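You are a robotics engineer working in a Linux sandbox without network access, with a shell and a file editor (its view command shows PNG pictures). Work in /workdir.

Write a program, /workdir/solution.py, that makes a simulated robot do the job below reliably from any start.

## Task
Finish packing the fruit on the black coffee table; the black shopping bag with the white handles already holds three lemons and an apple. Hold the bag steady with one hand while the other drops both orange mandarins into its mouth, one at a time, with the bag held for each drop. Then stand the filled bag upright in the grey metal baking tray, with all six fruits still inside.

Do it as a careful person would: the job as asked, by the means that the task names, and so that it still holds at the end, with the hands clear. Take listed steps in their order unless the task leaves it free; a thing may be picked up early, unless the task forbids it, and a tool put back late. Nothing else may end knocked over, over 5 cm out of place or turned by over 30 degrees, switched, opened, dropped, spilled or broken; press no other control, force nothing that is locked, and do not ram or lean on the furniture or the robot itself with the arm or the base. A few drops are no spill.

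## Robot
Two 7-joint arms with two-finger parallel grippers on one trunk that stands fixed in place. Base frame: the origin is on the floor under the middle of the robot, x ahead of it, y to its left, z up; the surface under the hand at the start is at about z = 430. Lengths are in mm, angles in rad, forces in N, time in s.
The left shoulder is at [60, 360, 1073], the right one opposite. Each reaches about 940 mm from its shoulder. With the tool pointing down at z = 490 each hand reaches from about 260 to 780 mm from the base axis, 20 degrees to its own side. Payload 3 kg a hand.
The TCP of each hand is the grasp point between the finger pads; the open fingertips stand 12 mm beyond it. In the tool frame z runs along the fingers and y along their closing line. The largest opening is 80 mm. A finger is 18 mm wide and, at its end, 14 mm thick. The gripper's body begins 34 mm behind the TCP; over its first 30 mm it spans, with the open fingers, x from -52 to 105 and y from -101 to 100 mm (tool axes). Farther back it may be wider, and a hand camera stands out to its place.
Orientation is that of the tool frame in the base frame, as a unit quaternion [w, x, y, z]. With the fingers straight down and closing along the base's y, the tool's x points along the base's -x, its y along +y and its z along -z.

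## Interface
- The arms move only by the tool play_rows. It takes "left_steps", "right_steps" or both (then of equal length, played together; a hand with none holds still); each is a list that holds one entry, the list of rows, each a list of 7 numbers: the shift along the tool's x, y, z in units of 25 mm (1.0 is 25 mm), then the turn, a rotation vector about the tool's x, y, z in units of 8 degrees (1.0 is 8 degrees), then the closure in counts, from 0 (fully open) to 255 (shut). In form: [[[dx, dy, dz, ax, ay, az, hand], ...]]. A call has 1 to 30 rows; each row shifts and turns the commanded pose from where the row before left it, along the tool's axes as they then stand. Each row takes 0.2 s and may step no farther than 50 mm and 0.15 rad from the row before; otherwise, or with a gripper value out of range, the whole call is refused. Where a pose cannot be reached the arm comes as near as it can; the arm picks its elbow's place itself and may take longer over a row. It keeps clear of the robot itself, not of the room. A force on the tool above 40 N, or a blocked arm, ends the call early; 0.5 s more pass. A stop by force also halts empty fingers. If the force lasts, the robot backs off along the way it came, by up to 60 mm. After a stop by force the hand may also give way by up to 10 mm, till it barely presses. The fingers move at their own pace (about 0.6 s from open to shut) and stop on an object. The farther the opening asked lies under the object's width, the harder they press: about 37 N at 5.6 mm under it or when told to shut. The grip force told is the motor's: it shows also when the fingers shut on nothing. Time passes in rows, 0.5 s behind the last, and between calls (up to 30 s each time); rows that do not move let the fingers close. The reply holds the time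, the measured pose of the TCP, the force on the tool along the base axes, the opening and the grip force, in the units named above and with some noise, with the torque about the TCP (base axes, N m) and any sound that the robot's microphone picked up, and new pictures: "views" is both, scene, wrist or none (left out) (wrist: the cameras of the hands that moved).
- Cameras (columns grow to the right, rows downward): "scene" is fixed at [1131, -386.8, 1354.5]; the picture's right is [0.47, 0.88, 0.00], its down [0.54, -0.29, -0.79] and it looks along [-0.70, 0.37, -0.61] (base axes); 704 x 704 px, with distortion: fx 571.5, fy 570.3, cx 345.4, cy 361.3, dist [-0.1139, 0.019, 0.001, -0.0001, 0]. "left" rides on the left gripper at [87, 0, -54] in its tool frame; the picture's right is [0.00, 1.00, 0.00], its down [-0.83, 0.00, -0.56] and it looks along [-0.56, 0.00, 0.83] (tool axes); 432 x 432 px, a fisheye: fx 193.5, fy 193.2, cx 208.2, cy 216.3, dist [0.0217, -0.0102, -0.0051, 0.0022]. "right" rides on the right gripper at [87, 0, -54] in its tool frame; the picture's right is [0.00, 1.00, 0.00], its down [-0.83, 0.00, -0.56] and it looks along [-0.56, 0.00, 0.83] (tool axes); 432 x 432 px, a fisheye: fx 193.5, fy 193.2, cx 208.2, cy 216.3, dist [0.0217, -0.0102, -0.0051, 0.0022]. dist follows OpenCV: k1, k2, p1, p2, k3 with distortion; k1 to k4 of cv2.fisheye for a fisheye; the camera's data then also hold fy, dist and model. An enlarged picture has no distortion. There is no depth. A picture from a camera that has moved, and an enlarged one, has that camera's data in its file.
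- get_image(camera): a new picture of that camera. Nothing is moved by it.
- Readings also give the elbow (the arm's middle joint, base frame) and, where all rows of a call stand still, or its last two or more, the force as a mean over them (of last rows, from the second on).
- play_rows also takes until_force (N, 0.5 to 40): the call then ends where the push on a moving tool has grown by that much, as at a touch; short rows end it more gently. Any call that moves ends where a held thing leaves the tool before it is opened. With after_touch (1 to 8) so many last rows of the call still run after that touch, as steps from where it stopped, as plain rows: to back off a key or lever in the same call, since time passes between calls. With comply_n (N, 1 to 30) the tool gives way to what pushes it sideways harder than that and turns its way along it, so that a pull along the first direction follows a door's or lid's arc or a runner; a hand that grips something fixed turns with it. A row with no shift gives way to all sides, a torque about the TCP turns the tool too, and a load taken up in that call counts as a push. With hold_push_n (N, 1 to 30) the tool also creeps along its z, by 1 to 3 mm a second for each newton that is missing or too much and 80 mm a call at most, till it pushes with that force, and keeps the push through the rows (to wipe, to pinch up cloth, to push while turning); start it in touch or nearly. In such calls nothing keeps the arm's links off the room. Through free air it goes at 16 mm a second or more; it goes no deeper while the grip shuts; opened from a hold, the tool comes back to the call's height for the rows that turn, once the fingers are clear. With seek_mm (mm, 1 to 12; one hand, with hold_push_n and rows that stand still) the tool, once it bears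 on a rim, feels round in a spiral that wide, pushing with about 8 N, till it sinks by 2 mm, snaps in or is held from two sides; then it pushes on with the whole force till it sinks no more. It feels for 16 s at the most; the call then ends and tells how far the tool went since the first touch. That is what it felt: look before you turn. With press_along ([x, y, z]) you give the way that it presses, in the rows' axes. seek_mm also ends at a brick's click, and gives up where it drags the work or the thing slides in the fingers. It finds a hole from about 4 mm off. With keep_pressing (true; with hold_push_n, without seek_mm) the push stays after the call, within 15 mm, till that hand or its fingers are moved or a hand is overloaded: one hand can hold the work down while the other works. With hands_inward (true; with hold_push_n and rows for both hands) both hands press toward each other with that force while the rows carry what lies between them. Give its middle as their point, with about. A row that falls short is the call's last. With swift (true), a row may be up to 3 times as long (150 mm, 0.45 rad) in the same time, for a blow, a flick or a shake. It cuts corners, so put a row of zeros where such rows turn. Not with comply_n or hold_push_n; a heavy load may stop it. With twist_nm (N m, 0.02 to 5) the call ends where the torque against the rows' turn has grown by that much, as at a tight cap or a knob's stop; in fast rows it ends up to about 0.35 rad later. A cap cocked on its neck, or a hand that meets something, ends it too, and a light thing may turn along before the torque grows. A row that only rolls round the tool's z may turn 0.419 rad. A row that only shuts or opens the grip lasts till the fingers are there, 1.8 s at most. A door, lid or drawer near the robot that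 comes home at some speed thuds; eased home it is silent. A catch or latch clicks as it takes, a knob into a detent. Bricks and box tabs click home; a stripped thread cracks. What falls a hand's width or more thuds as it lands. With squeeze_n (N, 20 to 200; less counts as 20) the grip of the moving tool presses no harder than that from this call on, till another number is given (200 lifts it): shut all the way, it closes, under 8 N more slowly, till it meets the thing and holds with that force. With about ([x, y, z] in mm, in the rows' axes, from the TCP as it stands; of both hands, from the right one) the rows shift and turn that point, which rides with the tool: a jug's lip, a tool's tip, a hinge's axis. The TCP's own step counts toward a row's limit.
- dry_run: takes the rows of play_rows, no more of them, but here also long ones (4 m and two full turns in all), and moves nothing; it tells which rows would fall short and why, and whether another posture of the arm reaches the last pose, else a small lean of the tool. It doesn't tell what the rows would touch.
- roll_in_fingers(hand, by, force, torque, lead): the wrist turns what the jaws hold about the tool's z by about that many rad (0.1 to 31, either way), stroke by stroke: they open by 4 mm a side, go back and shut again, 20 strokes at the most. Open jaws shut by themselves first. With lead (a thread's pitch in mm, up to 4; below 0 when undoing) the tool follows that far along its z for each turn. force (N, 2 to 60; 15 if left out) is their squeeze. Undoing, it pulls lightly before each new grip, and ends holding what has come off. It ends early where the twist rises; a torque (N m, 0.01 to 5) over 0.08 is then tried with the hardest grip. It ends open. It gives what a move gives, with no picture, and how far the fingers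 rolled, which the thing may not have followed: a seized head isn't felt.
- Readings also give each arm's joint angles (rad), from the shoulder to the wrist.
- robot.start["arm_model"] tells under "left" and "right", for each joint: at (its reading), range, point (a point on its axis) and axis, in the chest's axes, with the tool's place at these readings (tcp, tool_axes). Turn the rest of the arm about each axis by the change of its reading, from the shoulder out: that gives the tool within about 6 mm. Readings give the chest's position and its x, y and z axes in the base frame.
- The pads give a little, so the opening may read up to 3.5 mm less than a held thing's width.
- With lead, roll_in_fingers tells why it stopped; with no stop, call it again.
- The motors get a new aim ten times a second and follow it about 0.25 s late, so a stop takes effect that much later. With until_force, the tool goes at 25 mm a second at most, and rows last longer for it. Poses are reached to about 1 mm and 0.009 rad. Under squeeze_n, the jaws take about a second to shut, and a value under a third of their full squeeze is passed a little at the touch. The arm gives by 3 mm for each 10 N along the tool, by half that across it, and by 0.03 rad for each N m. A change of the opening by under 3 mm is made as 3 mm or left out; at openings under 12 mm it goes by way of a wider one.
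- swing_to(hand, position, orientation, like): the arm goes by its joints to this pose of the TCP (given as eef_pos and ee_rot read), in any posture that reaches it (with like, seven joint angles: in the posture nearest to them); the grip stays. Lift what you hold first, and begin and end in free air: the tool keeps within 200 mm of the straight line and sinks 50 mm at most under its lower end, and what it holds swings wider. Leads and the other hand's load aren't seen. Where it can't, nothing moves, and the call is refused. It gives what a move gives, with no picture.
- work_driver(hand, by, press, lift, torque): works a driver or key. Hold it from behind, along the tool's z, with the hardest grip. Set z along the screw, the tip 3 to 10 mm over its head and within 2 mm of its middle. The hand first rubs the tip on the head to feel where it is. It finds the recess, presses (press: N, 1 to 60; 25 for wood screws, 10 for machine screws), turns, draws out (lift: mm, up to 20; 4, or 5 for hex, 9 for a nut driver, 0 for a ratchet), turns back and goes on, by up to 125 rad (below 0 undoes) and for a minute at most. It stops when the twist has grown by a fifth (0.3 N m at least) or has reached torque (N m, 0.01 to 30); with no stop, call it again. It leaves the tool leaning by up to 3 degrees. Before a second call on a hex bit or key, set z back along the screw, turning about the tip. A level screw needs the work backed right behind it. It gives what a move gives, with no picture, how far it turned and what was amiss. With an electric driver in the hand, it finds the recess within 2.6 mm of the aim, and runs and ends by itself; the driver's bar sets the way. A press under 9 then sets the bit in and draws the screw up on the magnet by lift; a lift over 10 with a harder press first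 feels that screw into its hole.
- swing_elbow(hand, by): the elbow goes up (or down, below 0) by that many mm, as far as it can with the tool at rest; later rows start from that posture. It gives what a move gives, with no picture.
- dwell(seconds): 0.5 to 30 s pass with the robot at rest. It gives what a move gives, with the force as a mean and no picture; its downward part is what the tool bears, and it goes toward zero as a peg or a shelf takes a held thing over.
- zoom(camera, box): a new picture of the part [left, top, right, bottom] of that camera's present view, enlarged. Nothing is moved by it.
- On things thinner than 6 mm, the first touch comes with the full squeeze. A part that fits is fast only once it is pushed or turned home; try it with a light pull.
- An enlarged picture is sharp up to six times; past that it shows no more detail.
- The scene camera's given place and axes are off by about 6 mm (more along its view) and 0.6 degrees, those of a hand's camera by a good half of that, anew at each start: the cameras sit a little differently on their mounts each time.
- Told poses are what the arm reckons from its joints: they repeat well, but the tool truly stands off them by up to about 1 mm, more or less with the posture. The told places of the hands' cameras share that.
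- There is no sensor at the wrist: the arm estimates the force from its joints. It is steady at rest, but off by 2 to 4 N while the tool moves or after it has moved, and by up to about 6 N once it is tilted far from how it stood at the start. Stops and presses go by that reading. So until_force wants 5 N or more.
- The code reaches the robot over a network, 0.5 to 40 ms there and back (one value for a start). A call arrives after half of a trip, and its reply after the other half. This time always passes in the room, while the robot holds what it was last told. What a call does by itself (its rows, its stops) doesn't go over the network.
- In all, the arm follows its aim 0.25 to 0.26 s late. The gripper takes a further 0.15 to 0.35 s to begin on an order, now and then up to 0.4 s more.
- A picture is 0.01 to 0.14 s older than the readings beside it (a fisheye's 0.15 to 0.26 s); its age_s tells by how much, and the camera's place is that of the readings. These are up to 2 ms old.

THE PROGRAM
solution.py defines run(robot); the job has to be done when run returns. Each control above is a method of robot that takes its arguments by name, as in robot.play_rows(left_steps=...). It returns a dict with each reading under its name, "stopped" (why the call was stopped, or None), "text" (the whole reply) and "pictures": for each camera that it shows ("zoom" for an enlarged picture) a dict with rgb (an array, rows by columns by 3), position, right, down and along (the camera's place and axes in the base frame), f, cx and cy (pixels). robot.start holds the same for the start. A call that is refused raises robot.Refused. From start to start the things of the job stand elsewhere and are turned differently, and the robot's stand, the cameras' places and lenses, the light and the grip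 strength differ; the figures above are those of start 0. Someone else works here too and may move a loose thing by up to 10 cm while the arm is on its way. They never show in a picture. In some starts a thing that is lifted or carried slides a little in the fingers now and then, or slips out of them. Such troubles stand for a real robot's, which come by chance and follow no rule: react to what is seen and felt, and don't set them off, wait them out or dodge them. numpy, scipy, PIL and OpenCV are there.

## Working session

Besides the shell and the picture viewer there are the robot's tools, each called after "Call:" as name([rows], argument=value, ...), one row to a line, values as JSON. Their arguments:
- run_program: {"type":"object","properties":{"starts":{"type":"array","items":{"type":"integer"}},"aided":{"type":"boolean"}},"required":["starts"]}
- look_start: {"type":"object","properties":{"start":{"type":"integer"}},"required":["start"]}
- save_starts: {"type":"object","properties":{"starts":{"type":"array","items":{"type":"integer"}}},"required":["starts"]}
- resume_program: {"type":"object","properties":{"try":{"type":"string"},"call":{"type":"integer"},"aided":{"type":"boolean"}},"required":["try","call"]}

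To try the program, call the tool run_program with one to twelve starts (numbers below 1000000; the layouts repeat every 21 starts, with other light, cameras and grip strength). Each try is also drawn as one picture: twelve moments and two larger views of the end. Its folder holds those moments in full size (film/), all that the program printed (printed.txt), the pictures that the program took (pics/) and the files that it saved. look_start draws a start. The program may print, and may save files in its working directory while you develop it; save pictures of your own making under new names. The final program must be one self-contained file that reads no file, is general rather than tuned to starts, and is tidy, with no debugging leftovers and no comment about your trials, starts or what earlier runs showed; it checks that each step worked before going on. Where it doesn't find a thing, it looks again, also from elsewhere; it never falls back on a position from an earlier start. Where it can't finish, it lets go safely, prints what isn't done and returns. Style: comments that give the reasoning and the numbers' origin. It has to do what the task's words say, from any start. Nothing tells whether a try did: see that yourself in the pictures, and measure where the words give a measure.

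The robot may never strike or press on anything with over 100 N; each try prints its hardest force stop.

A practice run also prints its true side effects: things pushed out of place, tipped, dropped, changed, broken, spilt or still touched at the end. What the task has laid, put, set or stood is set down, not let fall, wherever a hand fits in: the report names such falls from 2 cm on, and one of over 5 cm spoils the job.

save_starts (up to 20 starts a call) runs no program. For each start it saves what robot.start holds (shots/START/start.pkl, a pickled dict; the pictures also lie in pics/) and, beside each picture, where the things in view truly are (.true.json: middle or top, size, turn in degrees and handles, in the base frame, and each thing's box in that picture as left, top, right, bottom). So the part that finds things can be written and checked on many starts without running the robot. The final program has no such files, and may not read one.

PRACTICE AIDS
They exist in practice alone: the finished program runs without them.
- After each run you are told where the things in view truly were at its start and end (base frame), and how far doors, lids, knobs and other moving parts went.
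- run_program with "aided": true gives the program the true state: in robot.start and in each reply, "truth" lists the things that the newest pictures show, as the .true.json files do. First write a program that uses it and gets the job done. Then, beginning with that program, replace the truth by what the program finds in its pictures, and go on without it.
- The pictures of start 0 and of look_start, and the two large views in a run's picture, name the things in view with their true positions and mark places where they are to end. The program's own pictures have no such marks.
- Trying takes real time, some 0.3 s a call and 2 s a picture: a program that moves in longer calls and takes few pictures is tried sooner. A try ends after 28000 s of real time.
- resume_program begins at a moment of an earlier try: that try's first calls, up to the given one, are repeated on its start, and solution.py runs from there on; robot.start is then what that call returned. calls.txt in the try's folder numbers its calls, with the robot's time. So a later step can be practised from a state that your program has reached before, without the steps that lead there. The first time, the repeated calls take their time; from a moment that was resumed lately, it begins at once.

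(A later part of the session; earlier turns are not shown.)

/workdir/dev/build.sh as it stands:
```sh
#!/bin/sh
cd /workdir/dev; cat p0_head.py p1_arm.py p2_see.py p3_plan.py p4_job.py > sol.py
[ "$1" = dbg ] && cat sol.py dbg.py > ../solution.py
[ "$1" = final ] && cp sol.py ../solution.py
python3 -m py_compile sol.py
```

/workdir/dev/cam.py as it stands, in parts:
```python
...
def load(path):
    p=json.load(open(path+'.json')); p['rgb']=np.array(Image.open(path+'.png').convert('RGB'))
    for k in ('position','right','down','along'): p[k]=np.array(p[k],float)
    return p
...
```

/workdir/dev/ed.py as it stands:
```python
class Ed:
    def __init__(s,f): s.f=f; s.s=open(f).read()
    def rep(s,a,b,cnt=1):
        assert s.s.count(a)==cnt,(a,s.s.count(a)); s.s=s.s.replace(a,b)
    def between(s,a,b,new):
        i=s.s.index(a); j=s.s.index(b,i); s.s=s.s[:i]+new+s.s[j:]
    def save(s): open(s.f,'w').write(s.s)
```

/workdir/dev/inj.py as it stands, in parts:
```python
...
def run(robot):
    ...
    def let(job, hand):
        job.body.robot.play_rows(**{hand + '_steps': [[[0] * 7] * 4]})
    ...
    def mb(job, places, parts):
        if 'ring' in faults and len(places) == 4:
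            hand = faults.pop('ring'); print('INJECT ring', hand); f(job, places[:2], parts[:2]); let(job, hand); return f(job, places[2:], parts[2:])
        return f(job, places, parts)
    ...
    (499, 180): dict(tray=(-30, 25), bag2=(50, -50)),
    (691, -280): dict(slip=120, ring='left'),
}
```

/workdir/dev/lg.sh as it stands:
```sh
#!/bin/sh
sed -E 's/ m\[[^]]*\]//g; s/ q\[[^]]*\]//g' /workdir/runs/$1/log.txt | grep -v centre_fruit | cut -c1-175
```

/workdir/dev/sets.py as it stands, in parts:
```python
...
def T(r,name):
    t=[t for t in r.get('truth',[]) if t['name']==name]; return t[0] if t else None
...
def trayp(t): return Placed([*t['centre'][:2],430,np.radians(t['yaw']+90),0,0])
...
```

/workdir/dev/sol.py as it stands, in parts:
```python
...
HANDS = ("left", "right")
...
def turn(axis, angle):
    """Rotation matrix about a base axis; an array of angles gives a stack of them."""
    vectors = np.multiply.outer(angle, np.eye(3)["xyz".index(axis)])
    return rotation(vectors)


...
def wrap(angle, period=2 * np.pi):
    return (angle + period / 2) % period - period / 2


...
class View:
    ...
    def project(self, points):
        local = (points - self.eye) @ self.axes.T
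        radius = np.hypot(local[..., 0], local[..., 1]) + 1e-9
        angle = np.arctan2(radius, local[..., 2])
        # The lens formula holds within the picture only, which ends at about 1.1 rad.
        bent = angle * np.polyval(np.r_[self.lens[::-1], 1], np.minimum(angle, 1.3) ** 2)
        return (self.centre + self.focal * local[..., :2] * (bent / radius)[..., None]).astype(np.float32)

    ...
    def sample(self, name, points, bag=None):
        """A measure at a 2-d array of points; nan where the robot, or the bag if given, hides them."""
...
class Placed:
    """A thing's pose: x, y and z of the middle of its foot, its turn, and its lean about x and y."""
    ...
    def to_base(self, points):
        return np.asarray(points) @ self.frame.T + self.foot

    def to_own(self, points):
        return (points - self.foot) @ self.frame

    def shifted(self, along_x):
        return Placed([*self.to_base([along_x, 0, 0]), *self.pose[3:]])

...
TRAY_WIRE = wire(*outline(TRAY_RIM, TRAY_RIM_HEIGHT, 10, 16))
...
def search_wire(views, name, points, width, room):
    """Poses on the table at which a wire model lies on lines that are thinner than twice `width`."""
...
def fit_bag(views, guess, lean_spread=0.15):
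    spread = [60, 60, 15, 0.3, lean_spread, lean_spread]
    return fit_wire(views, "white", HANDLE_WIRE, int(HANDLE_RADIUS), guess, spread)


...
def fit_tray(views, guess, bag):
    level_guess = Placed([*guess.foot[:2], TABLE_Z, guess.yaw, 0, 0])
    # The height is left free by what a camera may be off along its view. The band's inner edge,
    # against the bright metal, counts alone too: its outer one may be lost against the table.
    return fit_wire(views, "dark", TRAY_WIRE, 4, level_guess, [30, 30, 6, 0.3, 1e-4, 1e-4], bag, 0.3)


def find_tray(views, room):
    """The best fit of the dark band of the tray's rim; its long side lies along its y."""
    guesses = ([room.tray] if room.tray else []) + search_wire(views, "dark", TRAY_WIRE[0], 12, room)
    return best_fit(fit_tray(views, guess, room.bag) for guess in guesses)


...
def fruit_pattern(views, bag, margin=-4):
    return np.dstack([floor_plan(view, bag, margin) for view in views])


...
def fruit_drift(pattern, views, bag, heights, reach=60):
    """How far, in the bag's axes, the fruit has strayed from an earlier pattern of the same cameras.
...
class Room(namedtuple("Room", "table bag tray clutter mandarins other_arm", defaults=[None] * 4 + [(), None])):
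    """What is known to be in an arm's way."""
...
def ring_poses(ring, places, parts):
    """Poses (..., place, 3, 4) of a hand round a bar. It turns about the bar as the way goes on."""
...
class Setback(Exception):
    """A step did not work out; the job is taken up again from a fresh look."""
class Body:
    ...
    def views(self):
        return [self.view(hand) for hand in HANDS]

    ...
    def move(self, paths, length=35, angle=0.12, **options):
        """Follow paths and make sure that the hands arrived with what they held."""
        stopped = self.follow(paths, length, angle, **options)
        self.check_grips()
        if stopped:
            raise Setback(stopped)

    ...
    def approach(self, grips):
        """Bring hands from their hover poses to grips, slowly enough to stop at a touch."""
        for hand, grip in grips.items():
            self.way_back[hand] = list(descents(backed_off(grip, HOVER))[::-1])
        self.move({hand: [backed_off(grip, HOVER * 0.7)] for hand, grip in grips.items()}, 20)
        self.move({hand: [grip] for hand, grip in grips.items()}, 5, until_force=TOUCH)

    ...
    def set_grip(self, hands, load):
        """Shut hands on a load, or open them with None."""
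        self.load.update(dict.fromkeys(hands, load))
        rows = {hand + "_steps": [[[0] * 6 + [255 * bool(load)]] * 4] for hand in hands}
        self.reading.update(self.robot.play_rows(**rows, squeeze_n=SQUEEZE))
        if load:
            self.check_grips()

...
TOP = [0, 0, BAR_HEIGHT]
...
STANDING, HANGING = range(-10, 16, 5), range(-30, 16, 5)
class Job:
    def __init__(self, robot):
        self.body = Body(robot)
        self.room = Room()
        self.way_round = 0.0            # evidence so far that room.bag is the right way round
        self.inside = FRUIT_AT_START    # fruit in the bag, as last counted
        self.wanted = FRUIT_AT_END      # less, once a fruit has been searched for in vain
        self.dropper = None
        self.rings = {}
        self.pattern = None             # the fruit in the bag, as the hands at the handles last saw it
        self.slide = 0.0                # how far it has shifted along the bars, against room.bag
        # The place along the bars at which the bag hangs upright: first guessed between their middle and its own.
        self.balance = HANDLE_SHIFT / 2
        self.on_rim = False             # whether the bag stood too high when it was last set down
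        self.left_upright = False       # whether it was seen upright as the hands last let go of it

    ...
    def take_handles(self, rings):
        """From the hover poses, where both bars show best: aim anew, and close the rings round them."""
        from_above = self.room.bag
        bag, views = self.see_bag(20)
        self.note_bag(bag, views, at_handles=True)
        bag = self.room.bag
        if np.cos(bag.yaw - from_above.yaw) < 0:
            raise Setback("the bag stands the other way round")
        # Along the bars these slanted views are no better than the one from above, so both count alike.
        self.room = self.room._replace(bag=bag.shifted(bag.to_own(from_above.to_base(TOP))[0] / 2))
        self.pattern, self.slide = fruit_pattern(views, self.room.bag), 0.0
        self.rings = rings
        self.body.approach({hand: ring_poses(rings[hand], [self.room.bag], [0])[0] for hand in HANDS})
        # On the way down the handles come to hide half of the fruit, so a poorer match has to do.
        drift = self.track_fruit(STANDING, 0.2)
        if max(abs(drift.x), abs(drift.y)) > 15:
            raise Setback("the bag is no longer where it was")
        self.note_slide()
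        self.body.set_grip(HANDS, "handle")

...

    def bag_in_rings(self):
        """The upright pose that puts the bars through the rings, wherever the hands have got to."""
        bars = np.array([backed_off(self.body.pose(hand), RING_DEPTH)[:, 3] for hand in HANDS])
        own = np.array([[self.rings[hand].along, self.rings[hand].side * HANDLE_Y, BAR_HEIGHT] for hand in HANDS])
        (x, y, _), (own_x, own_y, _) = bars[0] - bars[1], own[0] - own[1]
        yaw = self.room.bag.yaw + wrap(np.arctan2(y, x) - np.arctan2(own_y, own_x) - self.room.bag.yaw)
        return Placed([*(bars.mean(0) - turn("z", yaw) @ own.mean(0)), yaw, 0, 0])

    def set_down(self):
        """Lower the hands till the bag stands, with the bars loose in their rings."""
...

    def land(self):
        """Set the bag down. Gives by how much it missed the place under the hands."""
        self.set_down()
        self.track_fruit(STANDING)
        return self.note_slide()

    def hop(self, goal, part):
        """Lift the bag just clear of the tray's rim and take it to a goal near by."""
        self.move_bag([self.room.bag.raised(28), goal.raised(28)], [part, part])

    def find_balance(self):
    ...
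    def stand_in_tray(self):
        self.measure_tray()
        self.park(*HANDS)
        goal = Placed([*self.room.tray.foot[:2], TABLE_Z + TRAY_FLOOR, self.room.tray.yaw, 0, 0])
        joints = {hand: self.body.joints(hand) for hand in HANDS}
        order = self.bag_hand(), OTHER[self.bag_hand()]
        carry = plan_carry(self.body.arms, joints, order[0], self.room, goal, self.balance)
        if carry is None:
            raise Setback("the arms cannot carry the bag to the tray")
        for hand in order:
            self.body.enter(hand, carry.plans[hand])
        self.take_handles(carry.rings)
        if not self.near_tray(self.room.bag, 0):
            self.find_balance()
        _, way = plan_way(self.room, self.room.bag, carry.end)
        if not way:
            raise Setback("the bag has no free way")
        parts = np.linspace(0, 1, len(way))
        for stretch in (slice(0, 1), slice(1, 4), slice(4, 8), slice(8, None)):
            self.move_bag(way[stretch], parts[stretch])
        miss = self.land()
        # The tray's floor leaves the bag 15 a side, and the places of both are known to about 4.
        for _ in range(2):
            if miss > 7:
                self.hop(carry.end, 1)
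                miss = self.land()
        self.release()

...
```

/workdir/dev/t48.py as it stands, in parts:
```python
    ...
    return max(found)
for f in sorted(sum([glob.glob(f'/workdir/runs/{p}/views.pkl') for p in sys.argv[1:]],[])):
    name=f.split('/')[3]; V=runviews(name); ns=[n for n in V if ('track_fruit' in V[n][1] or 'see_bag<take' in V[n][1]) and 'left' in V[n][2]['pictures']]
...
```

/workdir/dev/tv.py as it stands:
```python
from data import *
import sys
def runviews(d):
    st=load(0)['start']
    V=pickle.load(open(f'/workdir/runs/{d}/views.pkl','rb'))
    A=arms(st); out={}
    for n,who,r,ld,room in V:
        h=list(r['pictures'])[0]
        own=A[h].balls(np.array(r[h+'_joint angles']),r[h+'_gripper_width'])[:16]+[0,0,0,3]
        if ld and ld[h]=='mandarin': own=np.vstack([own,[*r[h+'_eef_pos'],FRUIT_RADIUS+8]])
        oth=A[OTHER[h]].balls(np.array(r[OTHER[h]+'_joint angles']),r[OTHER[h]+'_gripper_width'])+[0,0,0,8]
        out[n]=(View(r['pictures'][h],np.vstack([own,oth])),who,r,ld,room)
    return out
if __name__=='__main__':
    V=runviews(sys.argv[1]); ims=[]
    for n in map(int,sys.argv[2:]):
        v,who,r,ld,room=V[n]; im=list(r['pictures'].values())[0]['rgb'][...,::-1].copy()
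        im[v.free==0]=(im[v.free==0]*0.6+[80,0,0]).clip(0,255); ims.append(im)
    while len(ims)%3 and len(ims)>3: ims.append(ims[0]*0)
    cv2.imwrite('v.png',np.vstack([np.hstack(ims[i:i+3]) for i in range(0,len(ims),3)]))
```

```bash
cd /workdir/dev && cat > e56.py <<'E'
from ed import Ed
e=Ed('p4_job.py')
e.between('''        self.pattern = None ''','''        # The place along the bars''','''        self.fruit_views = None         # the last views into the bag from the hands at its handles
        self.slide = 0.0                # how far the fruit has since shifted along the bars, against room.bag
''')
e.between('''        # Along the bars these slanted views''','''    def bag_in_rings''','''        if not bag.lean:
            # Along the bars these slanted views are no better than the one from above, so both count alike.
            bag = bag.shifted(bag.to_own(from_above.to_base(TOP))[0] / 2)
        self.room, self.rings, self.fruit_views, self.slide = self.room._replace(bag=bag), rings, views, 0.0
        self.body.approach({hand: ring_poses(rings[hand], [bag], [0])[0] for hand in HANDS})
        # On the way down the handles come to hide half of the fruit, so a poorer match has to do.
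        drift = self.track_fruit(bag, STANDING, 0.2)
        if max(abs(drift.x), abs(drift.y)) > 15:
            raise Setback("the bag is no longer where it was")
        self.body.set_grip(HANDS, "handle")

    def track_fruit(self, before, heights, least_match=0.35):
        """How the fruit has strayed from the planned way since the last look, with the bag at `before`."""
        pattern = fruit_pattern(self.fruit_views, before.shifted(self.slide))
        self.fruit_views = self.body.views()
        drift = fruit_drift(pattern, self.fruit_views, self.room.bag.shifted(self.slide), heights)
        if drift.match < least_match:       # from one look to the next the same fruit matches by 0.6 or more
            raise Setback("the fruit does not show under the hands")
        return drift

    def move_bag(self, places, parts):
        """Take the bag through some places, at 50 mm/s: then it hardly swings and its fruit lies still."""
        before = self.room.bag
        self.body.move({hand: ring_poses(ring, places, parts) for hand, ring in self.rings.items()}, 10, 0.035)
        self.room = self.room._replace(bag=places[-1])
        drift = self.track_fruit(before, HANGING)
        if before.lean:
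            return      # a lean is known to 2 deg only, which is 12 at the bag's foot
        # Shut fingers cannot tell whether they hold a bar, but the fruit shows whether the bag has come along.
        # In the rings it sinks by 6. With one handle out it tilts by 5 deg, which shifts its foot by 30.
        if drift.z < -18 or abs(drift.y) > 15:
            raise Setback("the bag is not where the hands are")
        self.slide += drift.x

''')
e.between('''    def land(self):''','''    def hop(self''','''    def land(self):
        """Set the bag down, and take over how far it has slid along its bars. Gives that distance."""
        before = self.room.bag
        self.set_down()
        slide, self.slide = self.slide + self.track_fruit(before, STANDING).x, 0.0
        self.room = self.room._replace(bag=self.room.bag.shifted(slide))
        self.rings = {hand: ring._replace(along=ring.along - slide) for hand, ring in self.rings.items()}
        return abs(slide)

''')
e.rep('''        # The tray's floor leaves the bag 15 a side, and the places of both are known to about 4.
        for _ in range(2):
            if miss > 7:
''','''        # The tray's floor leaves the bag 15 a side, and the places of both are known to about 4.
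        # If it stands on the rim, the tray may have been moved; that takes a fresh look instead.
        for _ in range(2):
            if miss > 7 and not self.on_rim:
''')
e.save()
d=Ed('inj.py')
d.rep("let(job, hand); return f(job, places[2:], parts[2:])","let(job, hand); job.body.robot.play_rows(**{hand + '_steps': [[[0] * 6 + [255]] * 4]}); raise Setback('left the tool')")
d.rep("(691, -280): dict(slip=120, ring='left'),","(691, -280): dict(ring='left'),\n    (395, 180): dict(tray=(-35, 0)),\n    (440, 314): dict(tray=(32, 20)),")
d.save()
E
python3 e56.py && ./build.sh && sed -n '/def take_handles/,/def look_into/p' p4_job.py | head -30; cp sol.py /workdir/dev/old/sol_e56.py
```

```text
    def take_handles(self, rings):
        """From the hover poses, where both bars show best: aim anew, and close the rings round them."""
        from_above = self.room.bag
        bag, views = self.see_bag(20)
        self.note_bag(bag, views, at_handles=True)
        bag = self.room.bag
        if np.cos(bag.yaw - from_above.yaw) < 0:
            raise Setback("the bag stands the other way round")
        if not bag.lean:
            # Along the bars these slanted views are no better than the one from above, so both count alike.
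            bag = bag.shifted(bag.to_own(from_above.to_base(TOP))[0] / 2)
        self.room, self.rings, self.fruit_views, self.slide = self.room._replace(bag=bag), rings, views, 0.0
        self.body.approach({hand: ring_poses(rings[hand], [bag], [0])[0] for hand in HANDS})
        # On the way down the handles come to hide half of the fruit, so a poorer match has to do.
        drift = self.track_fruit(bag, STANDING, 0.2)
        if max(abs(drift.x), abs(drift.y)) > 15:
            raise Setback("the bag is no longer where it was")
        self.body.set_grip(HANDS, "handle")

    def track_fruit(self, before, heights, least_match=0.35):
        """How the fruit has strayed from the planned way since the last look, with the bag at `before`."""
        pattern = fruit_pattern(self.fruit_views, before.shifted(self.slide))
        self.fruit_views = self.body.views()
        drift = fruit_drift(pattern, self.fruit_views, self.room.bag.shifted(self.slide), heights)
        if drift.match < least_match:       # from one look to the next the same fruit matches by 0.6 or more
            raise Setback("the fruit does not show under the hands")
        return drift

    def move_bag(self, places, parts):
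        """Take the bag through some places, at 50 mm/s: then it hardly swings and its fruit lies still."""
```

```bash
cd /workdir/dev && cat sol.py dbg.py inj.py > ../solution.py
```

```text
(no output)
```

Call:
run_program(starts=[24,17,7,8], aided=true)

```text
start 24: the program ran to its end; ended at 299 s after 215 calls; force stops 0; side effects: none; picture: runs/026_start24/film.png
truly, at the start (base frame, mm): shopping bag middle [491.0, 180.0, 619.0], turned 0.0 degrees; mandarin middle [585.0, -31.0, 454.0], turned -10.0 degrees; mandarin middle [348.0, -38.0, 454.0], turned -66.0 degrees; baking sheet middle [541.0, -260.0, 439.0], turned 90.0 degrees
truly, at the end (base frame, mm): shopping bag middle [535.0, -257.0, 623.0], turned 2.0 degrees; mandarin middle [515.0, -160.0, 507.0], turned -142.0 degrees; mandarin middle [528.0, -269.0, 466.0], turned 89.0 degrees; baking sheet middle [541.0, -260.0, 439.0], turned 90.0 degrees
INJECT mand (45, -30)
Setback: the mandarin is no longer where it was
Setback: the mandarin does not show in the bag
INJECT tray (40, 0)
Setback: the bag is not where the hands are
Done: the bag stands in the tray with all its fruit.

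start 17: the program ran to its end; ended at 686 s after 477 calls; force stops 0; side effects: none; picture: runs/026_start17/film.png
truly, at the start (base frame, mm): shopping bag middle [395.0, 180.0, 619.0], turned 0.0 degrees; mandarin middle [588.0, 19.0, 454.0], turned -173.0 degrees; mandarin middle [353.0, -29.0, 454.0], turned -109.0 degrees; baking sheet middle [529.0, -365.0, 439.0], turned 15.0 degrees
truly, at the end (base frame, mm): shopping bag middle [517.0, -343.0, 631.0], turned 100.0 degrees; mandarin middle [545.0, -323.0, 473.0], turned 167.0 degrees; mandarin middle [484.0, -305.0, 476.0], turned 94.0 degrees; baking sheet middle [529.0, -365.0, 439.0], turned 15.0 degrees
Setback: it found no way there; nothing moved
INJECT tray (-35, 0)
Setback: the arms cannot carry the bag to the tray
Setback: the arms cannot carry the bag to the tray
Setback: the arms cannot carry the bag to the tray
Setback: the arms cannot carry the bag to the tray
Setback: the arms cannot carry the bag to the tray
Setback: the arms cannot carry the bag to the tray
Setback: the arms cannot carry the bag to the tray
Setback: the arms cannot carry the bag to the tray
Setback: the tray is no longer where it was
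Not done: the bag has not been seen to stand upright in the tray.

start 7: the program ran to its end; ended at 400 s after 281 calls; force stops 0; side effects: none; picture: runs/026_start7/film.png
truly, at the start (base frame, mm): shopping bag middle [440.0, 314.0, 619.0], turned 0.0 degrees; mandarin middle [598.0, 227.0, 454.0], turned -176.0 degrees; mandarin middle [385.0, 116.0, 454.0], turned -153.0 degrees; baking sheet middle [578.0, -284.0, 439.0], turned -82.0 degrees
truly, at the end (base frame, mm): shopping bag middle [564.0, -278.0, 623.0], turned 8.0 degrees; mandarin middle [592.0, -251.0, 466.0], turned -135.0 degrees; mandarin middle [526.0, -309.0, 462.0], turned -156.0 degrees; baking sheet middle [578.0, -285.0, 439.0], turned -82.0 degrees
INJECT tray (32, 20)
Done: the bag stands in the tray with all its fruit.

start 8: the program ran to its end; ended at 612 s after 433 calls; force stops 0; side effects: none; picture: runs/026_start8/film.png
truly, at the start (base frame, mm): shopping bag middle [691.0, -280.0, 619.0], turned 180.0 degrees; mandarin middle [522.0, -185.0, 454.0], turned 140.0 degrees; mandarin middle [605.0, -89.0, 454.0], turned 91.0 degrees; baking sheet middle [587.0, 251.0, 439.0], turned -84.0 degrees
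truly, at the end (base frame, mm): shopping bag middle [591.0, 246.0, 623.0], turned -173.0 degrees; mandarin middle [598.0, 307.0, 462.0], turned -39.0 degrees; mandarin middle [652.0, 293.0, 466.0], turned -19.0 degrees; baking sheet middle [587.0, 251.0, 439.0], turned -83.0 degrees
INJECT ring left
Setback: left the tool
Setback: cannot find the bag
Setback: cannot find the bag
Setback: cannot find the bag
Setback: cannot find the bag
Setback: cannot find the bag
Done: the bag stands in the tray with all its fruit.
```

```bash
cd /workdir/dev && cat > f.sh <<'E'
#!/bin/sh
./lg.sh $1 | awk '!/plan_pick|plan_hold|plan_drop/' | sed -n '/plan_carry/,$p' | grep -vE "look_from|go_aside|get_i.* right|view<looks|find_mand|approach|set_grip| enter" | sed -E 's/ w[0-9.]+ F/F/g; s/<stand_in[a-z_<]*//; s/view<views<//; s/ get_i / /; s/ play_ / /; s/\.0([],])/\1/g' | cut -c1-140
E
chmod +x f.sh; ./f.sh 026_start8 | sed -n '/SETBACK left the tool/,$p' | head -24; ./f.sh 026_start8 | grep -B3 -A12 "cannot find the bag" | tail -16; ls -la ../runs/026*/views.pkl | awk '{print $5,$9}'
```

```text
SETBACK left the tool
149 t267 set_down<recover<advance  | l [641, 105, 809]F[0, 3, -1] | r [651, -138, 804]F[-1, -3, 0] STOP stopped in row 6 (left hand): the fo
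151 t270 back_off<release<recover<advance  | l [638, 153, 894]F[2, 1, -1] | r [653, -176, 895]F[-1, -3, -7] 
152 t270 see_bag<release<recover<advance  left s[641, -231, 670, -176, 38] b[587, 251, 439, -83, 0] 
     find_bag ([688, -53.5, 449.2, 177.4, 11.8], 0.5, 24)
     note_bag ([688, -53.5, 449.2, 177.4, 11.8], 28.2, [587.1, 249.8, 434.2, 6.6, 0])
154 t272 retreat<release<recover<advance  | l [638, 155, 930]F[0, 1, -1] | r [653, -175, 930]F[-1, -2, -7] 
     find_bag ([673.3, -56.2, 451.4, 177.4, 13.6], 0.25, 24)
     find_bag ([687.4, -46.8, 454.9, 182.4, 8.9], 0.25, 24)
     find_bag ([656.4, -66.3, 463.5, 175.6, 9.4], 0.21, 24)
     find_bag ([684.3, -50.6, 456.1, 186.2, 9.8], 0.33, 24)
     find_bag ([670.3, -66.9, 447.3, 175, 11.7], 0.5, 24)
     find_bag ([671.7, -65.6, 448.1, 174.9, 11.8], 0.46, 24)
     find_bag ([671.7, -65.6, 448.1, 174.9, 11.8], 0.46, 24)
     find_bag ([671.9, -65.6, 448.1, 174.9, 11.8], 0.46, 24)
     find_bag ([668, -79.3, 448.9, 180.1, 11.8], 0.67, 24)
SETBACK cannot find the bag
     find_bag ([692, -53.8, 448.6, 177.5, 11.9], 0.04, 24)
     find_bag ([672.9, -52.9, 459.1, 178.3, 11], 0.25, 24)
     find_bag ([686.9, -36.6, 450.9, 177.2, 10.4], 0.33, 24)
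     find_bag ([678.5, -61, 454, 182, 11], 0.25, 24)
     find_bag ([677.1, -54, 448.3, 178.7, 10.8], 0.25, 24)
     find_bag ([675.2, -54.8, 448.1, 178.5, 10.7], 0.25, 24)
     find_bag ([675.2, -54.8, 448.1, 178.5, 10.7], 0.25, 24)
     find_bag ([672.5, -44.7, 442.9, 176.8, 9.6], 0.67, 24)
     find_bag ([665.7, -47.9, 441.4, 176.7, 8.8], 0.71, 24)
     find_bag ([668.8, -48.7, 441.8, 176.7, 9.3], 0.71, 24)
SETBACK cannot find the bag
     find_bag ([545.1, -162.8, 425, 72.2, 1.6], 1, 24)
     note_bag ([542.3, -143, 430, 252.2, 0], 34.7, [587.1, 249.8, 434.2, 6.6, 0])
     find_tray ([583.8, 256.1, 431.8, 6.5, 0], 1, 40)
     find_bag ([543.2, -140.9, 425.5, 252.4, 0.3], 1, 24)
     note_bag ([542.9, -139.7, 430, 252.3, 0], 44.9, [587.1, 249.8, 434.2, 6.6, 0])
     count_fruit 6
     find_tray ([588.9, 248.3, 433.6, 6.5, 0], 1, 40)
     plan_carry (4.2, [588.8, 250.1, 434, 186.6, 0], [[-1, -10.5, 0, 15, 0, 30, 0], [1, -10.5, 1, 30, 0, 45, 0]])
392 t562 see_bag<take_handles  left s[541, -138, 619, -108, 0] b[587, 251, 439, -83, 0] 
     find_bag ([547.8, -149.7, 429.3, 252.7, 2], 0.96, 24)
     note_bag ([543.5, -137.5, 430, 252.4, 0], 49.7, [588.8, 250.1, 433.3, 6.6, 0])
396 t567 track_fruit<take_handles  left s[541, -138, 619, -108, 0] b[587, 251, 439, -83, 0] 
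77541875 ../runs/026_start17/views.pkl
43847370 ../runs/026_start24/views.pkl
57330273 ../runs/026_start7/views.pkl
71394488 ../runs/026_start8/views.pkl
```

```bash
cd /workdir/dev && ./lg.sh 026_start17 | grep -E "plan_carry|SETBACK|note_bag|find_tray" | sed -E 's/\.0([],])/\1/g' | sed -n '/plan_carry/,$p' | head -16 | cut -c1-150; echo; ./lg.sh 026_start7 | grep -E "plan_carry|SETBACK|note_bag|find_tray|set_down|track_fruit<land.*left|fruit_drift" | sed -E 's/\.0([],])/\1/g; s/ w[0-9.]+ F/F/g; s/view<views<//' | sed -n '/plan_carry/,$p' | cut -c1-130 | tr -s ' '| awk '/fruit_drift/{printf "%s", substr($0,13); next}{print}'
```

```text
     plan_carry (7.3, [521.6, -330.8, 434, 105.2, 0], [[1, 4.5, 1, -15, 0, 15, 9], [-1, 4.5, 0, 30, 0, 15, 0]])
     note_bag ([395.6, 180.7, 430, 0.2, 0], 28.2, [521.6, -330.8, 433.4, -74.8, 0])
     note_bag ([514.8, -333.5, 437.7, 100.4, 3.5], 32.8, [521.6, -330.8, 433.4, -74.8, 0])
     note_bag ([515.2, -352.5, 434, 100.5, 0], 37.4, [521.6, -330.8, 433.4, -74.8, 0])
     find_tray ([522.9, -349.7, 430.1, -78.5, 0], 0.9, 10)
     note_bag ([515.7, -351.9, 434, 100.6, 0], 42.5, [521.6, -330.8, 433.4, -74.8, 0])
     find_tray ([483.9, -405.7, 428.7, 14, 0], 0.63, 30)
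     find_tray ([527.5, -345.9, 430.1, -79.2, 0], 0.43, 14)
     find_tray ([583.4, -388.4, 430.1, 14, 0], 0.67, 15)
     find_tray ([523.4, -339.8, 430.1, -72.4, 0], 0.64, 22)
     find_tray ([526.1, -351.1, 429.9, -76.8, 0], 0.93, 15)
     find_tray ([540.4, -349.6, 429.9, -79.7, 0], 0.88, 17)
     find_tray ([589.8, -384.7, 429.7, 10.6, 0], 0.76, 17)
     find_tray ([520.9, -359.2, 430.1, -76.6, 0], 1, 23)
     plan_carry None
SETBACK the arms cannot carry the bag to the tray

 plan_carry (3.8, [611, -258.7, 434, 8.4, 0], [[1, 4.5, 0, 30, 0, 30, 0], [-1, 4.5, 0, 15, 0, 30, 0]])
 note_bag ([448.9, 315.5, 430, 0.4, 0], 25.1, [611, -258.7, 431.2, 8.4, 0])
 [0.78, 0, 0, 0] [0.97, -2, 2, -10]106 t200 play_ set_down<land<find_balance<stand_in_tray<adv | l [452, 434, 785]F[0, -2, 2] | r [454, 192, 783]F[1, 1, 1] 
107 t200 get_i track_fruit<land<find_balance<sta left s[442, 315, 619, 0, 0] b[578, -284, 439, -82, 0] 
 [0.97, 2, -2, 5] [0.99, -2, 0, -5] [0.95, -2, 0, 5] [0.93, 0, 2, 0] [0.95, -2, 2, 0]121 t219 play_ set_down<land<stand_in_tray<advance | l [598, -143, 790]F[-2, -3, 1] | r [633, -374, 791]F[-2, -2, 15] 
122 t219 get_i track_fruit<land<stand_in_tray<ad left s[603, -255, 631, 3, 4] b[578, -285, 439, -82, 0] 
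 [0.55, 12, -8, -5] note_bag ([631.8, -269, 434.8, 2.7, 6], 29.3, [611, -258.7, 431.2, 8.4, 0])
 note_bag ([598.2, -255.5, 434, 3.7, 0], 29.3, [611, -258.7, 431.2, 8.4, 0])
 find_tray ([576.8, -267.2, 430.1, 8.1, 0], 1, 14)
 note_bag ([600.3, -254.7, 434, 3.9, 0], 34.2, [611, -258.7, 431.2, 8.4, 0])
 find_tray ([603, -281.4, 430.1, 4.4, 0], 0.57, 28)
 find_tray ([576.8, -267.9, 430, 8, 0], 1, 18)
 find_tray ([578, -278.6, 430.1, 7.8, 0], 1, 13)
 find_tray ([578.5, -278.5, 430.2, 8.1, 0], 0.93, 15)
 find_tray ([578.9, -278.8, 430.1, 8.1, 0], 0.93, 15)
 find_tray ([609.2, -268.8, 429.8, 2.8, 0], 0.85, 20)
 plan_carry (3.6, [609.2, -268.8, 434, 2.8, 0], [[1, 4.5, 0, 30, 0, 30, 0], [-1, 4.5, 0, 15, 0, 30, 0]])
 note_bag ([630.8, -248.9, 436.5, 3.8, 5.9], 38, [609.2, -268.8, 429.8, 2.8, 0])
 [0.67, 2, 0, 0] [0.6, -12, -2, -10] [0.91, 6, 4, 5] [0.96, 0, 0, 0] [0.9, -4, 4, 0]201 t309 play_ set_down<land<stand_in_tray<advance | l [608, -153, 790]F[-2, -2, 2] | r [619, -384, 788]F[1, 0, -1] 
202 t309 get_i track_fruit<land<stand_in_tray<ad left s[590, -272, 630, 6, 4] b[578, -285, 439, -82, 0] 
 [0.39, 6, -6, 15] [0.75, 2, 0, -15]207 t312 play_ set_down<land<stand_in_tray<advance | l [600, -151, 793]F[-2, -3, 3] | r [611, -387, 790]F[1, 0, 2] 
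208 t312 get_i track_fruit<land<stand_in_tray<ad left s[584, -276, 629, 6, 4] b[578, -285, 439, -82, 0] 
 [0.65, 0, -6, 15] note_bag ([608.6, -271.4, 435.5, 6.4, 5.1], 41.8, [609.2, -268.8, 429.8, 2.8, 0])
 note_bag ([579.3, -275, 434, 6.4, 0], 43.8, [609.2, -268.8, 429.8, 2.8, 0])
 find_tray ([605.6, -264.5, 429.9, 6.6, 0], 0.81, 16)
 note_bag ([581.9, -275.3, 434, 6.5, 0], 49.6, [609.2, -268.8, 429.8, 2.8, 0])
 find_tray ([579.9, -280.4, 428.6, 7.9, 0], 0.81, 32)
 plan_carry (3.6, [579.9, -280.4, 434, 7.9, 0], [[1, 4.5, 0, 30, 0, 30, 0], [-1, 4.5, 0, 15, 0, 30, 0]])
 note_bag ([616.1, -264.7, 436.6, 6.6, 6.7], 53.4, [579.9, -280.4, 428.6, 7.9, 0])
 [0.74, 4, 4, -5] [0.86, 0, 4, -10] [0.97, 4, 2, 0] [0.94, -2, 2, 0] [0.94, -2, 4, 0]265 t386 play_ set_down<land<stand_in_tray<advance | l [568, -164, 791]F[-1, 0, 3] | r [600, -394, 789]F[-1, 0, 0] 
266 t386 get_i track_fruit<land<stand_in_tray<ad left s[564, -279, 624, 8, 0] b[578, -285, 439, -82, 0] 
 [0.9, 0, 0, 0] note_bag ([568.4, -274.5, 434, 8.8, 0], 58, [579.9, -280.4, 428.6, 7.9, 0])
```

```bash
cd /workdir/dev && cat > t54.py <<'E'
from sets import *
import sys,re
for name in sys.argv[1:]:
    V=runviews(name); s=int(name.split('start')[1]); tr=trayp(load(s%21)['T']['baking sheet'][0])
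    ns=[n for n in V if 'measure_tray' in V[n][1]]; groups=[]
    for n in ns:
        if groups and n-groups[-1][-1]<=6 and 'looks' not in V[n][1] and len(groups[-1])<4: groups[-1].append(n)
        elif 'looks' not in V[n][1] and (not groups or n-groups[-1][-1]>12): groups.append([n])
    rel=[n for n in V if 'see_bag<release' in V[n][1] and 'left' in V[n][2]['pictures']]
    for g in groups[1:5]:
        vs=[V[n][0] for n in g]; room=Room(*[Placed(p) for p in V[g[0]][4]])
        r=[n for n in rel if n<g[0]]
        if not r: continue
        r=r[-1]; lb=fit_bag([V[r][0],V[r+1][0]],Placed(V[r][4][1])).placed
        o=[]
        for b in (room.bag,lb):
            f=find_tray(vs,room._replace(bag=b)); o.append((tr.to_own(f.placed.foot)[:2].round().tolist(),round(np.degrees(wrap(f.placed.yaw-tr.yaw,np.pi))),round(float(f.share),2),int(f.visible)))
        print(name,g,'lean %.1f'%np.degrees(lb.lean),*o,flush=True)
E
python3 t54.py 026_start7 026_start17 026_start24 025_start1 2>&1 | tail -12; cat tplan6.py
```

```text
026_start7 [140, 145, 149, 153] lean 4.9 ([25.0, -1.0], -4, 0.57, 28) ([50.0, -2.0], -7, 0.56, 25)
026_start7 [226, 231, 235, 239] lean 5.1 ([2.0, 3.0], 0, 0.81, 32) ([5.0, 4.0], 1, 0.77, 30)
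026_start17 [117, 121, 125, 129] lean 3.5 ([-28.0, 54.0], 89, 0.63, 30) ([35.0, 8.0], -1, 0.4, 35)
026_start17 [174, 178, 182, 186] lean 3.5 ([-3.0, 8.0], 0, 0.73, 30) ([-2.0, 5.0], 0, 0.77, 30)
026_start17 [231, 235, 239, 243] lean 3.5 ([-7.0, 8.0], -2, 0.73, 30) ([-6.0, 7.0], -2, 0.7, 30)
026_start17 [298, 302, 306, 310] lean 3.5 ([6.0, 9.0], 1, 0.82, 34) ([-5.0, 9.0], 0, 0.74, 31)
026_start24 [160, 165, 169, 173] lean 4.4 ([5.0, 1.0], 0, 0.84, 31) ([5.0, 2.0], 0, 0.94, 31)
from tplan import *
import importlib.util
for s in map(int,sys.argv[1:]):
    room,A,Q=setup(s); t=time.time(); room=room._replace(mandarins=[])
    Q={h:plan_look(A[h],Q[h],Room(),np.array([520,290*SIDE[h],1100.]),[0.]).top for h in HANDS}
    first='right' if room.bag.foot[1]<0 else 'left'
    c=plan_carry(A,Q,first,room,Placed([*room.tray.foot[:2],434,room.tray.yaw,0,0]),4.5)
    if not c: print(s,'carry NONE'); continue
    _,way=plan_way(room,room.bag,c.end); J={}
    for h in HANDS:
        poses=ring_poses(c.rings[h],[room.bag,*way,c.end],np.r_[0,np.linspace(0,1,len(way)),1])
        path=np.concatenate([c.plans[h].path[-1:],poses,descents(backed_off(poses[-1],HOVER))[::-1]])
        tr=rehearse(A[h],c.plans[h].bottom[None],path[None],Room())[1][0]; J[h]=tr[-1]; print("%.2f"%tr[:,3].min(),end=" ")
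    R=room._replace(bag=c.end); log=[]
    def aside(h,x=520,y=290):
        p=plan_look(A[h],J[h],R._replace(other_arm=A[OTHER[h]].balls(J[OTHER[h]])),np.array([x,y*SIDE[h],1100.]),[0.])
        log.append(h[0]+('o' if y>300 else '')+('%.1f'%p.cost if p else 'X'))
        if p: J[h]=p.top
        return bool(p)
    for h in HANDS:
        if not aside(h): aside(OTHER[h],380,680); aside(h); aside(OTHER[h])
    print(s,'carry %.1f'%c.cost,'swing %.0f'%np.degrees(c.end.yaw-room.bag.yaw),[np.array(c.rings[h]).astype(int).tolist() for h in HANDS],log,'%.1fs'%(time.time()-t),flush=True)
    c2=plan_carry(A,Q,'right' if c.end.foot[1]<0 else 'left',R,Placed([*room.tray.foot[:2],434,room.tray.yaw,0,0]),4.5)
    print('      regrip',c2 and ('%.1f'%c2.cost,[np.array(c2.rings[h]).astype(int).tolist() for h in HANDS]),'%.1fs'%(time.time()-t),flush=True)
```

```bash
cd /workdir/dev && cat > t55.py <<'E'
from sets import *
import sys
name=sys.argv[1]; ns=list(map(int,sys.argv[2:])); s=int(name.split('start')[1]); tr=trayp(load(s%21)['T']['baking sheet'][0])
V=runviews(name); vs=[V[n][0] for n in ns]; room=Room(*[Placed(p) for p in V[ns[0]][4]])
e=lambda f:(tr.to_own(f.placed.foot)[:2].round().tolist(),round(np.degrees(wrap(f.placed.yaw-tr.yaw,np.pi))),round(float(f.share),2),int(f.visible))
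gs=[room.tray]+search_wire(vs,"dark",TRAY_WIRE[0],12,room)+[tr]
for g in gs: print(tr.to_own(g.foot)[:2].round(),round(np.degrees(wrap(g.yaw-tr.yaw,np.pi))),e(fit_tray(vs,g,room.bag)))
ims=[]
for n in ns:
    v=V[n][0]; rgb=list(V[n][2]['pictures'].values())[0]['rgb'][...,::-1].copy()
    g=np.stack(np.meshgrid(np.arange(-190,190,1.2),np.arange(-230,230,1.2),13.),-1)[:,:,0]
    im=cv2.remap(rgb,v.project(tr.to_base(g)),None,cv2.INTER_CUBIC); im=(255*(im/255)**0.6).astype(np.uint8)
    m=np.isnan(v.sample('dark',tr.to_base(g),room.bag)); im[m]=(im[m]*0.7+[70,0,0]).clip(0,255)
    for p in TRAY_WIRE[0]: cv2.circle(im,(int((p[0]+190)/1.2),int((p[1]+230)/1.2)),1,(0,255,0),-1)
    ims.append(im)
cv2.imwrite('v.png',np.hstack(ims))
E
python3 t55.py 026_start7 140 145 149 153; cp v.png v1.png; python3 t55.py 026_start17 117 121 125 129; python3 -c "
import cv2,numpy as np; cv2.imwrite('v.png',np.vstack([cv2.imread('v1.png'),cv2.imread('v.png')]))"
```

```text
[36. 20.] 0 ([30.0, 15.0], 0, 0.53, 34)
[27.  8.] -5 ([25.0, -1.0], -4, 0.57, 28)
[-11.  54.] 85 ([-16.0, 45.0], 86, 0.46, 26)
[14. 30.] 67 ([9.0, 21.0], 67, 0.36, 28)
[ 40. -14.] -29 ([38.0, -13.0], -31, 0.35, 26)
[0. 0.] 0 ([2.0, -4.0], -1, 0.91, 22)
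[35. -2.] 0 ([37.0, 5.0], -3, 0.42, 31)
[20.  8.] -3 ([16.0, 6.0], -4, 0.5, 40)
[-26.  -9.] 84 ([-28.0, 0.0], 86, 0.65, 26)
[-26.  54.] 90 ([-28.0, 54.0], 89, 0.63, 30)
[-1. -7.] -15 ([-0.0, -10.0], -16, 0.42, 26)
[0. 0.] 0 ([-5.0, 8.0], 1, 0.8, 30)
```

View /workdir/dev/v.png

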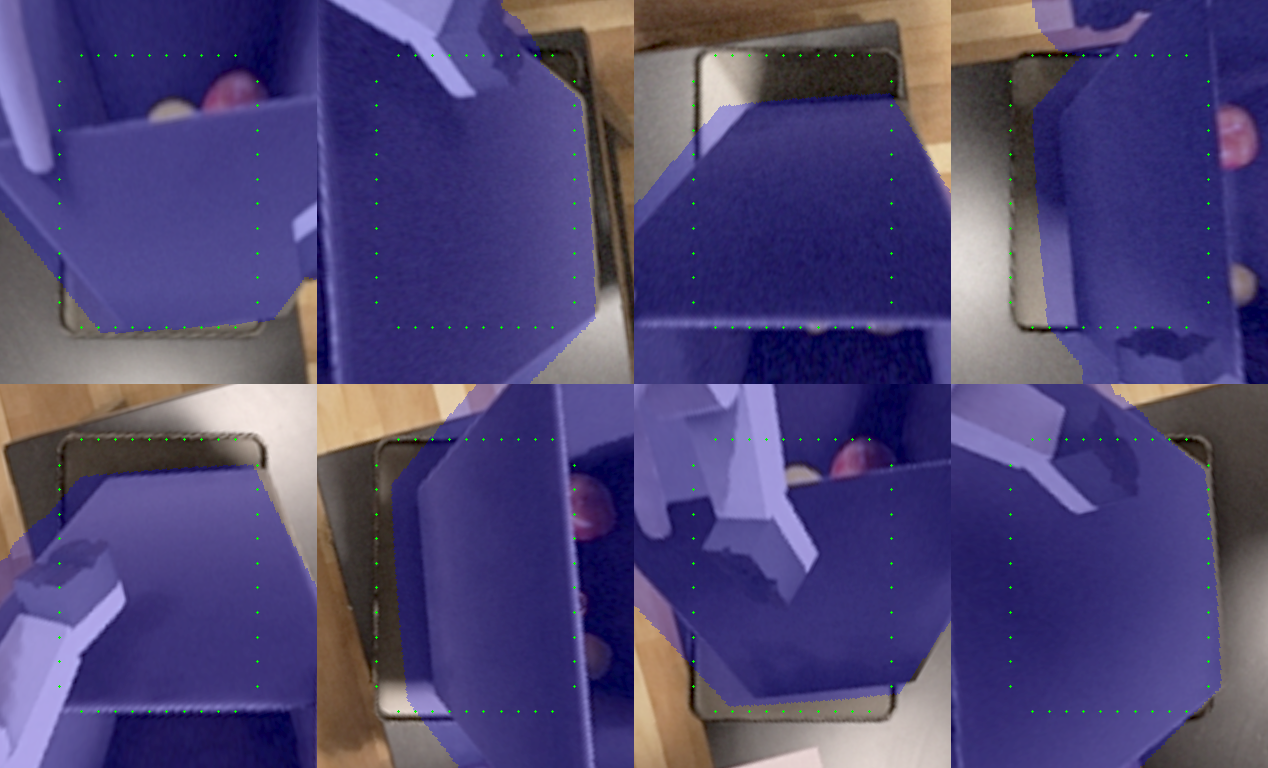

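```bash
cd /workdir/dev && cat > t56.py <<'E'
from sets import *
import sys
for f in sorted(sum([glob.glob(f'/workdir/runs/{p}/views.pkl') for p in sys.argv[1:]],[])):
    name=f.split('/')[3]
    try: V=runviews(name)
    except Exception: continue
    ns=[n for n in V if ('see_bag<take' in V[n][1] or 'see_bag<release' in V[n][1]) and 'left' in V[n][2]['pictures']]
    o=[];ref=None
    for n in ns[:5]:
        g=Placed(V[n][4][1]); vs=[V[n][0],V[n+1][0]]; b=fit_bag(vs,g).placed
        up=np.degrees(b.frame[:,2]@turn('z',b.yaw))[:2]; z=b.to_base(TOP)[2]-801.5
        t=T(V[n][2],'shopping bag')
        if ref is None: ref=up,z; o.append('ref %s z%.0f'%(up.round(1),z)); continue
        if 'release' in V[n][1]: o.append('| %s z%.0f d%s dz%.0f%s'%(up.round(1),z,(up-ref[0]).round(1),z-ref[1],' T%.0f'%t['tilt'] if t else ''))
    print(name[1:].replace('_start',' '),*o,flush=True)
E
python3 t56.py '019*' '02*' 2>&1 | sed 's/\[ */[/g; s/  */ /g'
```

```text
19 42 ref [-0.8 -0.2] z0 | [-1. -0.3] z5 d[-0.3 -0.1] dz5 T0
19 43 ref [-1.4 0.1] z-7 | [-1.6 -1.7] z-2 d[-0.2 -1.9] dz5 T0
19 45 ref [-2.1 -0.7] z-4 | [-0.6 -0.1] z-0 d[1.6 0.6] dz4 T0
19 51 ref [-1. -1.5] z-2 | [-1.3 0.2] z4 d[-0.4 1.8] dz6 T0
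19 53 ref [-1.8 -0.8] z0 | [-1.5 -0.5] z3 d[0.3 0.3] dz3 T0
19 54 ref [-1.9 -1.6] z2 | [-0.4 0.7] z1 d[1.5 2.3] dz-1 T0
19 56 ref [-0.8 -0.6] z-3 | [-0.7 -0.3] z-0 d[0.1 0.3] dz3 T0
19 62 ref [-1.4 -2.3] z5 | [0.1 0.3] z9 d[1.5 2.7] dz4 T0
20 1 ref [1.8 -3.7] z6 | [-0.8 -0.1] z5 d[-2.6 3.6] dz-0 T0
20 20 ref [-1.4 -0.8] z0 | [-2.2 -2.4] z-19 d[-0.9 -1.7] dz-19
21 67 ref [-1.5 -1.2] z2 | [-2.1 -0.4] z3 d[-0.6 0.8] dz1
21 69 ref [-2.6 -0.8] z5 | [0.1 -0.7] z5 d[2.7 0.2] dz0
21 75 ref [-1.1 -0.1] z0 | [0.5 0.6] z2 d[1.6 0.7] dz2
21 76 ref [-0.9 1.2] z1 | [-0.5 0.2] z2 d[0.4 -0.9] dz1
21 78 ref [-1.3 -0.4] z-2 | [1. 1.5] z4 d[2.3 1.9] dz6
21 80 ref [-0.3 -0.5] z0 | [0.7 1. ] z5 d[1.1 1.5] dz5
21 81 ref [-0.1 -0.9] z-1 | [-0. -0.3] z1 d[0.1 0.6] dz2
22 101 ref [-1.2 -1.8] z-1 | [-0.4 -0.9] z-2 d[0.8 0.9] dz-1
22 103 ref [0.2 -0.4] z2 | [-0.1 -0.3] z6 d[-0.2 0.1] dz4
22 63 ref [-0.4 -0.1] z-2 | [-0.6 0.4] z2 d[-0.2 0.5] dz4
22 65 ref [-1.5 0.4] z-2 | [-1.9 0.1] z3 d[-0.4 -0.2] dz5
22 68 ref [-2.2 -0.1] z1 | [-1.8 0.2] z2 d[0.4 0.3] dz1
22 70
23 122 ref [1.7 -0.9] z-0 | [0.5 0. ] z1 d[-1.2 0.9] dz2
23 134
23 145 ref [-0.8 -1.5] z-5 | [-0.3 -0.1] z1 d[0.5 1.4] dz6
23 91 ref [-0.9 -0.8] z4 | [-0.2 -0.5] z6 d[0.6 0.4] dz2
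23 92 ref [2. 0.8] z3 | [0.7 0.3] z6 d[-1.2 -0.6] dz3
23 97 ref [-0.3 -1.9] z0 | [-1.2 -0.5] z3 d[-0.9 1.4] dz2
24 102 ref [-0.1 -0.1] z-1 | [-0.8 0.2] z4 d[-0.8 0.3] dz5
24 112 ref [0.5 -0.5] z1 | [-0.5 0.2] z5 d[-0.9 0.7] dz4
24 113 ref [2. 0.7] z-1 | [0.5 -0.1] z1 d[-1.6 -0.9] dz2
24 155 ref [2.2 -0.1] z-2 | [1. 0.] z1 d[-1.3 0.2] dz3
24 166 ref [-0.6 -0.2] z2 | [-0. -0.4] z6 d[0.6 -0.2] dz4
24 96 ref [-2.3 -0.1] z4 | [-1.3 0.1] z5 d[1.1 0.2] dz1
25 1 ref [3.6 -5.1] z4 | [-1.5 0.1] z6 d[-5.1 5.1] dz2 T0
26 17 ref [-0.8 -1.2] z-3 | [-3.5 -0.3] z7 d[-2.7 0.9] dz10 T4
26 24 ref [-1.4 0.5] z1 | [-4.4 0. ] z14 d[-3. -0.5] dz12 T4 | [-1.3 0.4] z5 d[0.1 -0.1] dz4 T0
26 7 ref [-1.6 -0.6] z-7 | [-4.9 0.1] z5 d[-3.3 0.8] dz11 T4 | [-5.1 -0. ] z4 d[-3.6 0.6] dz11 T4
26 8 ref [0.7 -0.3] z-5 | [10.4 -5.4] z11 d[9.7 -5.1] dz17 T38 | [-1.9 0.5] z5 d[-2.6 0.8] dz10 T0
```

```bash
cd /workdir/dev && for r in 021_start82 022_start124 022_start71; do echo $r; grep -A1 "see_bag<release" ../runs/$r/log.txt | grep find_bag | sed -E 's/ +find_bag //' | tr '\n' ' '; echo; done; grep -E "SETBACK|Done|done" ../runs/021_start82/printed.txt ../runs/021_start82/log.txt | head -5
```

```text
021_start82
([569.9, -336.7, 433.8, -35.1, 0.5], 0.96, 24) 
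022_start124
([565.7, -349.9, 438.4, -37.0, 0.9], 0.96, 24) 
022_start71
([681.0, -272.5, 427.8, 173.4, 1.6], 1.0, 24) ([649.0, -289.1, 428.6, 169.0, 1.3], 1.0, 24) ([638.1, -265.9, 422.6, 165.5, 2.4], 0.96, 24) ([593.0, 253.1, 439.6, 176.1, 3.1], 0.96, 24) ([599.4, 241.7, 438.7, 179.8, 3.8], 1.0, 24) ([604.0, 235.5, 440.4, 182.9, 3.8], 1.0, 24) ([604.2, 217.6, 430.3, 184.5, 1.1], 1.0, 24) 
../runs/021_start82/printed.txt:Not done: the bag has not been seen to stand upright in the tray.
../runs/021_start82/log.txt:SETBACK the left hand fell short
../runs/021_start82/log.txt:SETBACK the bag is no longer where it was
../runs/021_start82/log.txt:SETBACK the arms cannot carry the bag to the tray
../runs/021_start82/log.txt:SETBACK the arms cannot carry the bag to the tray
```

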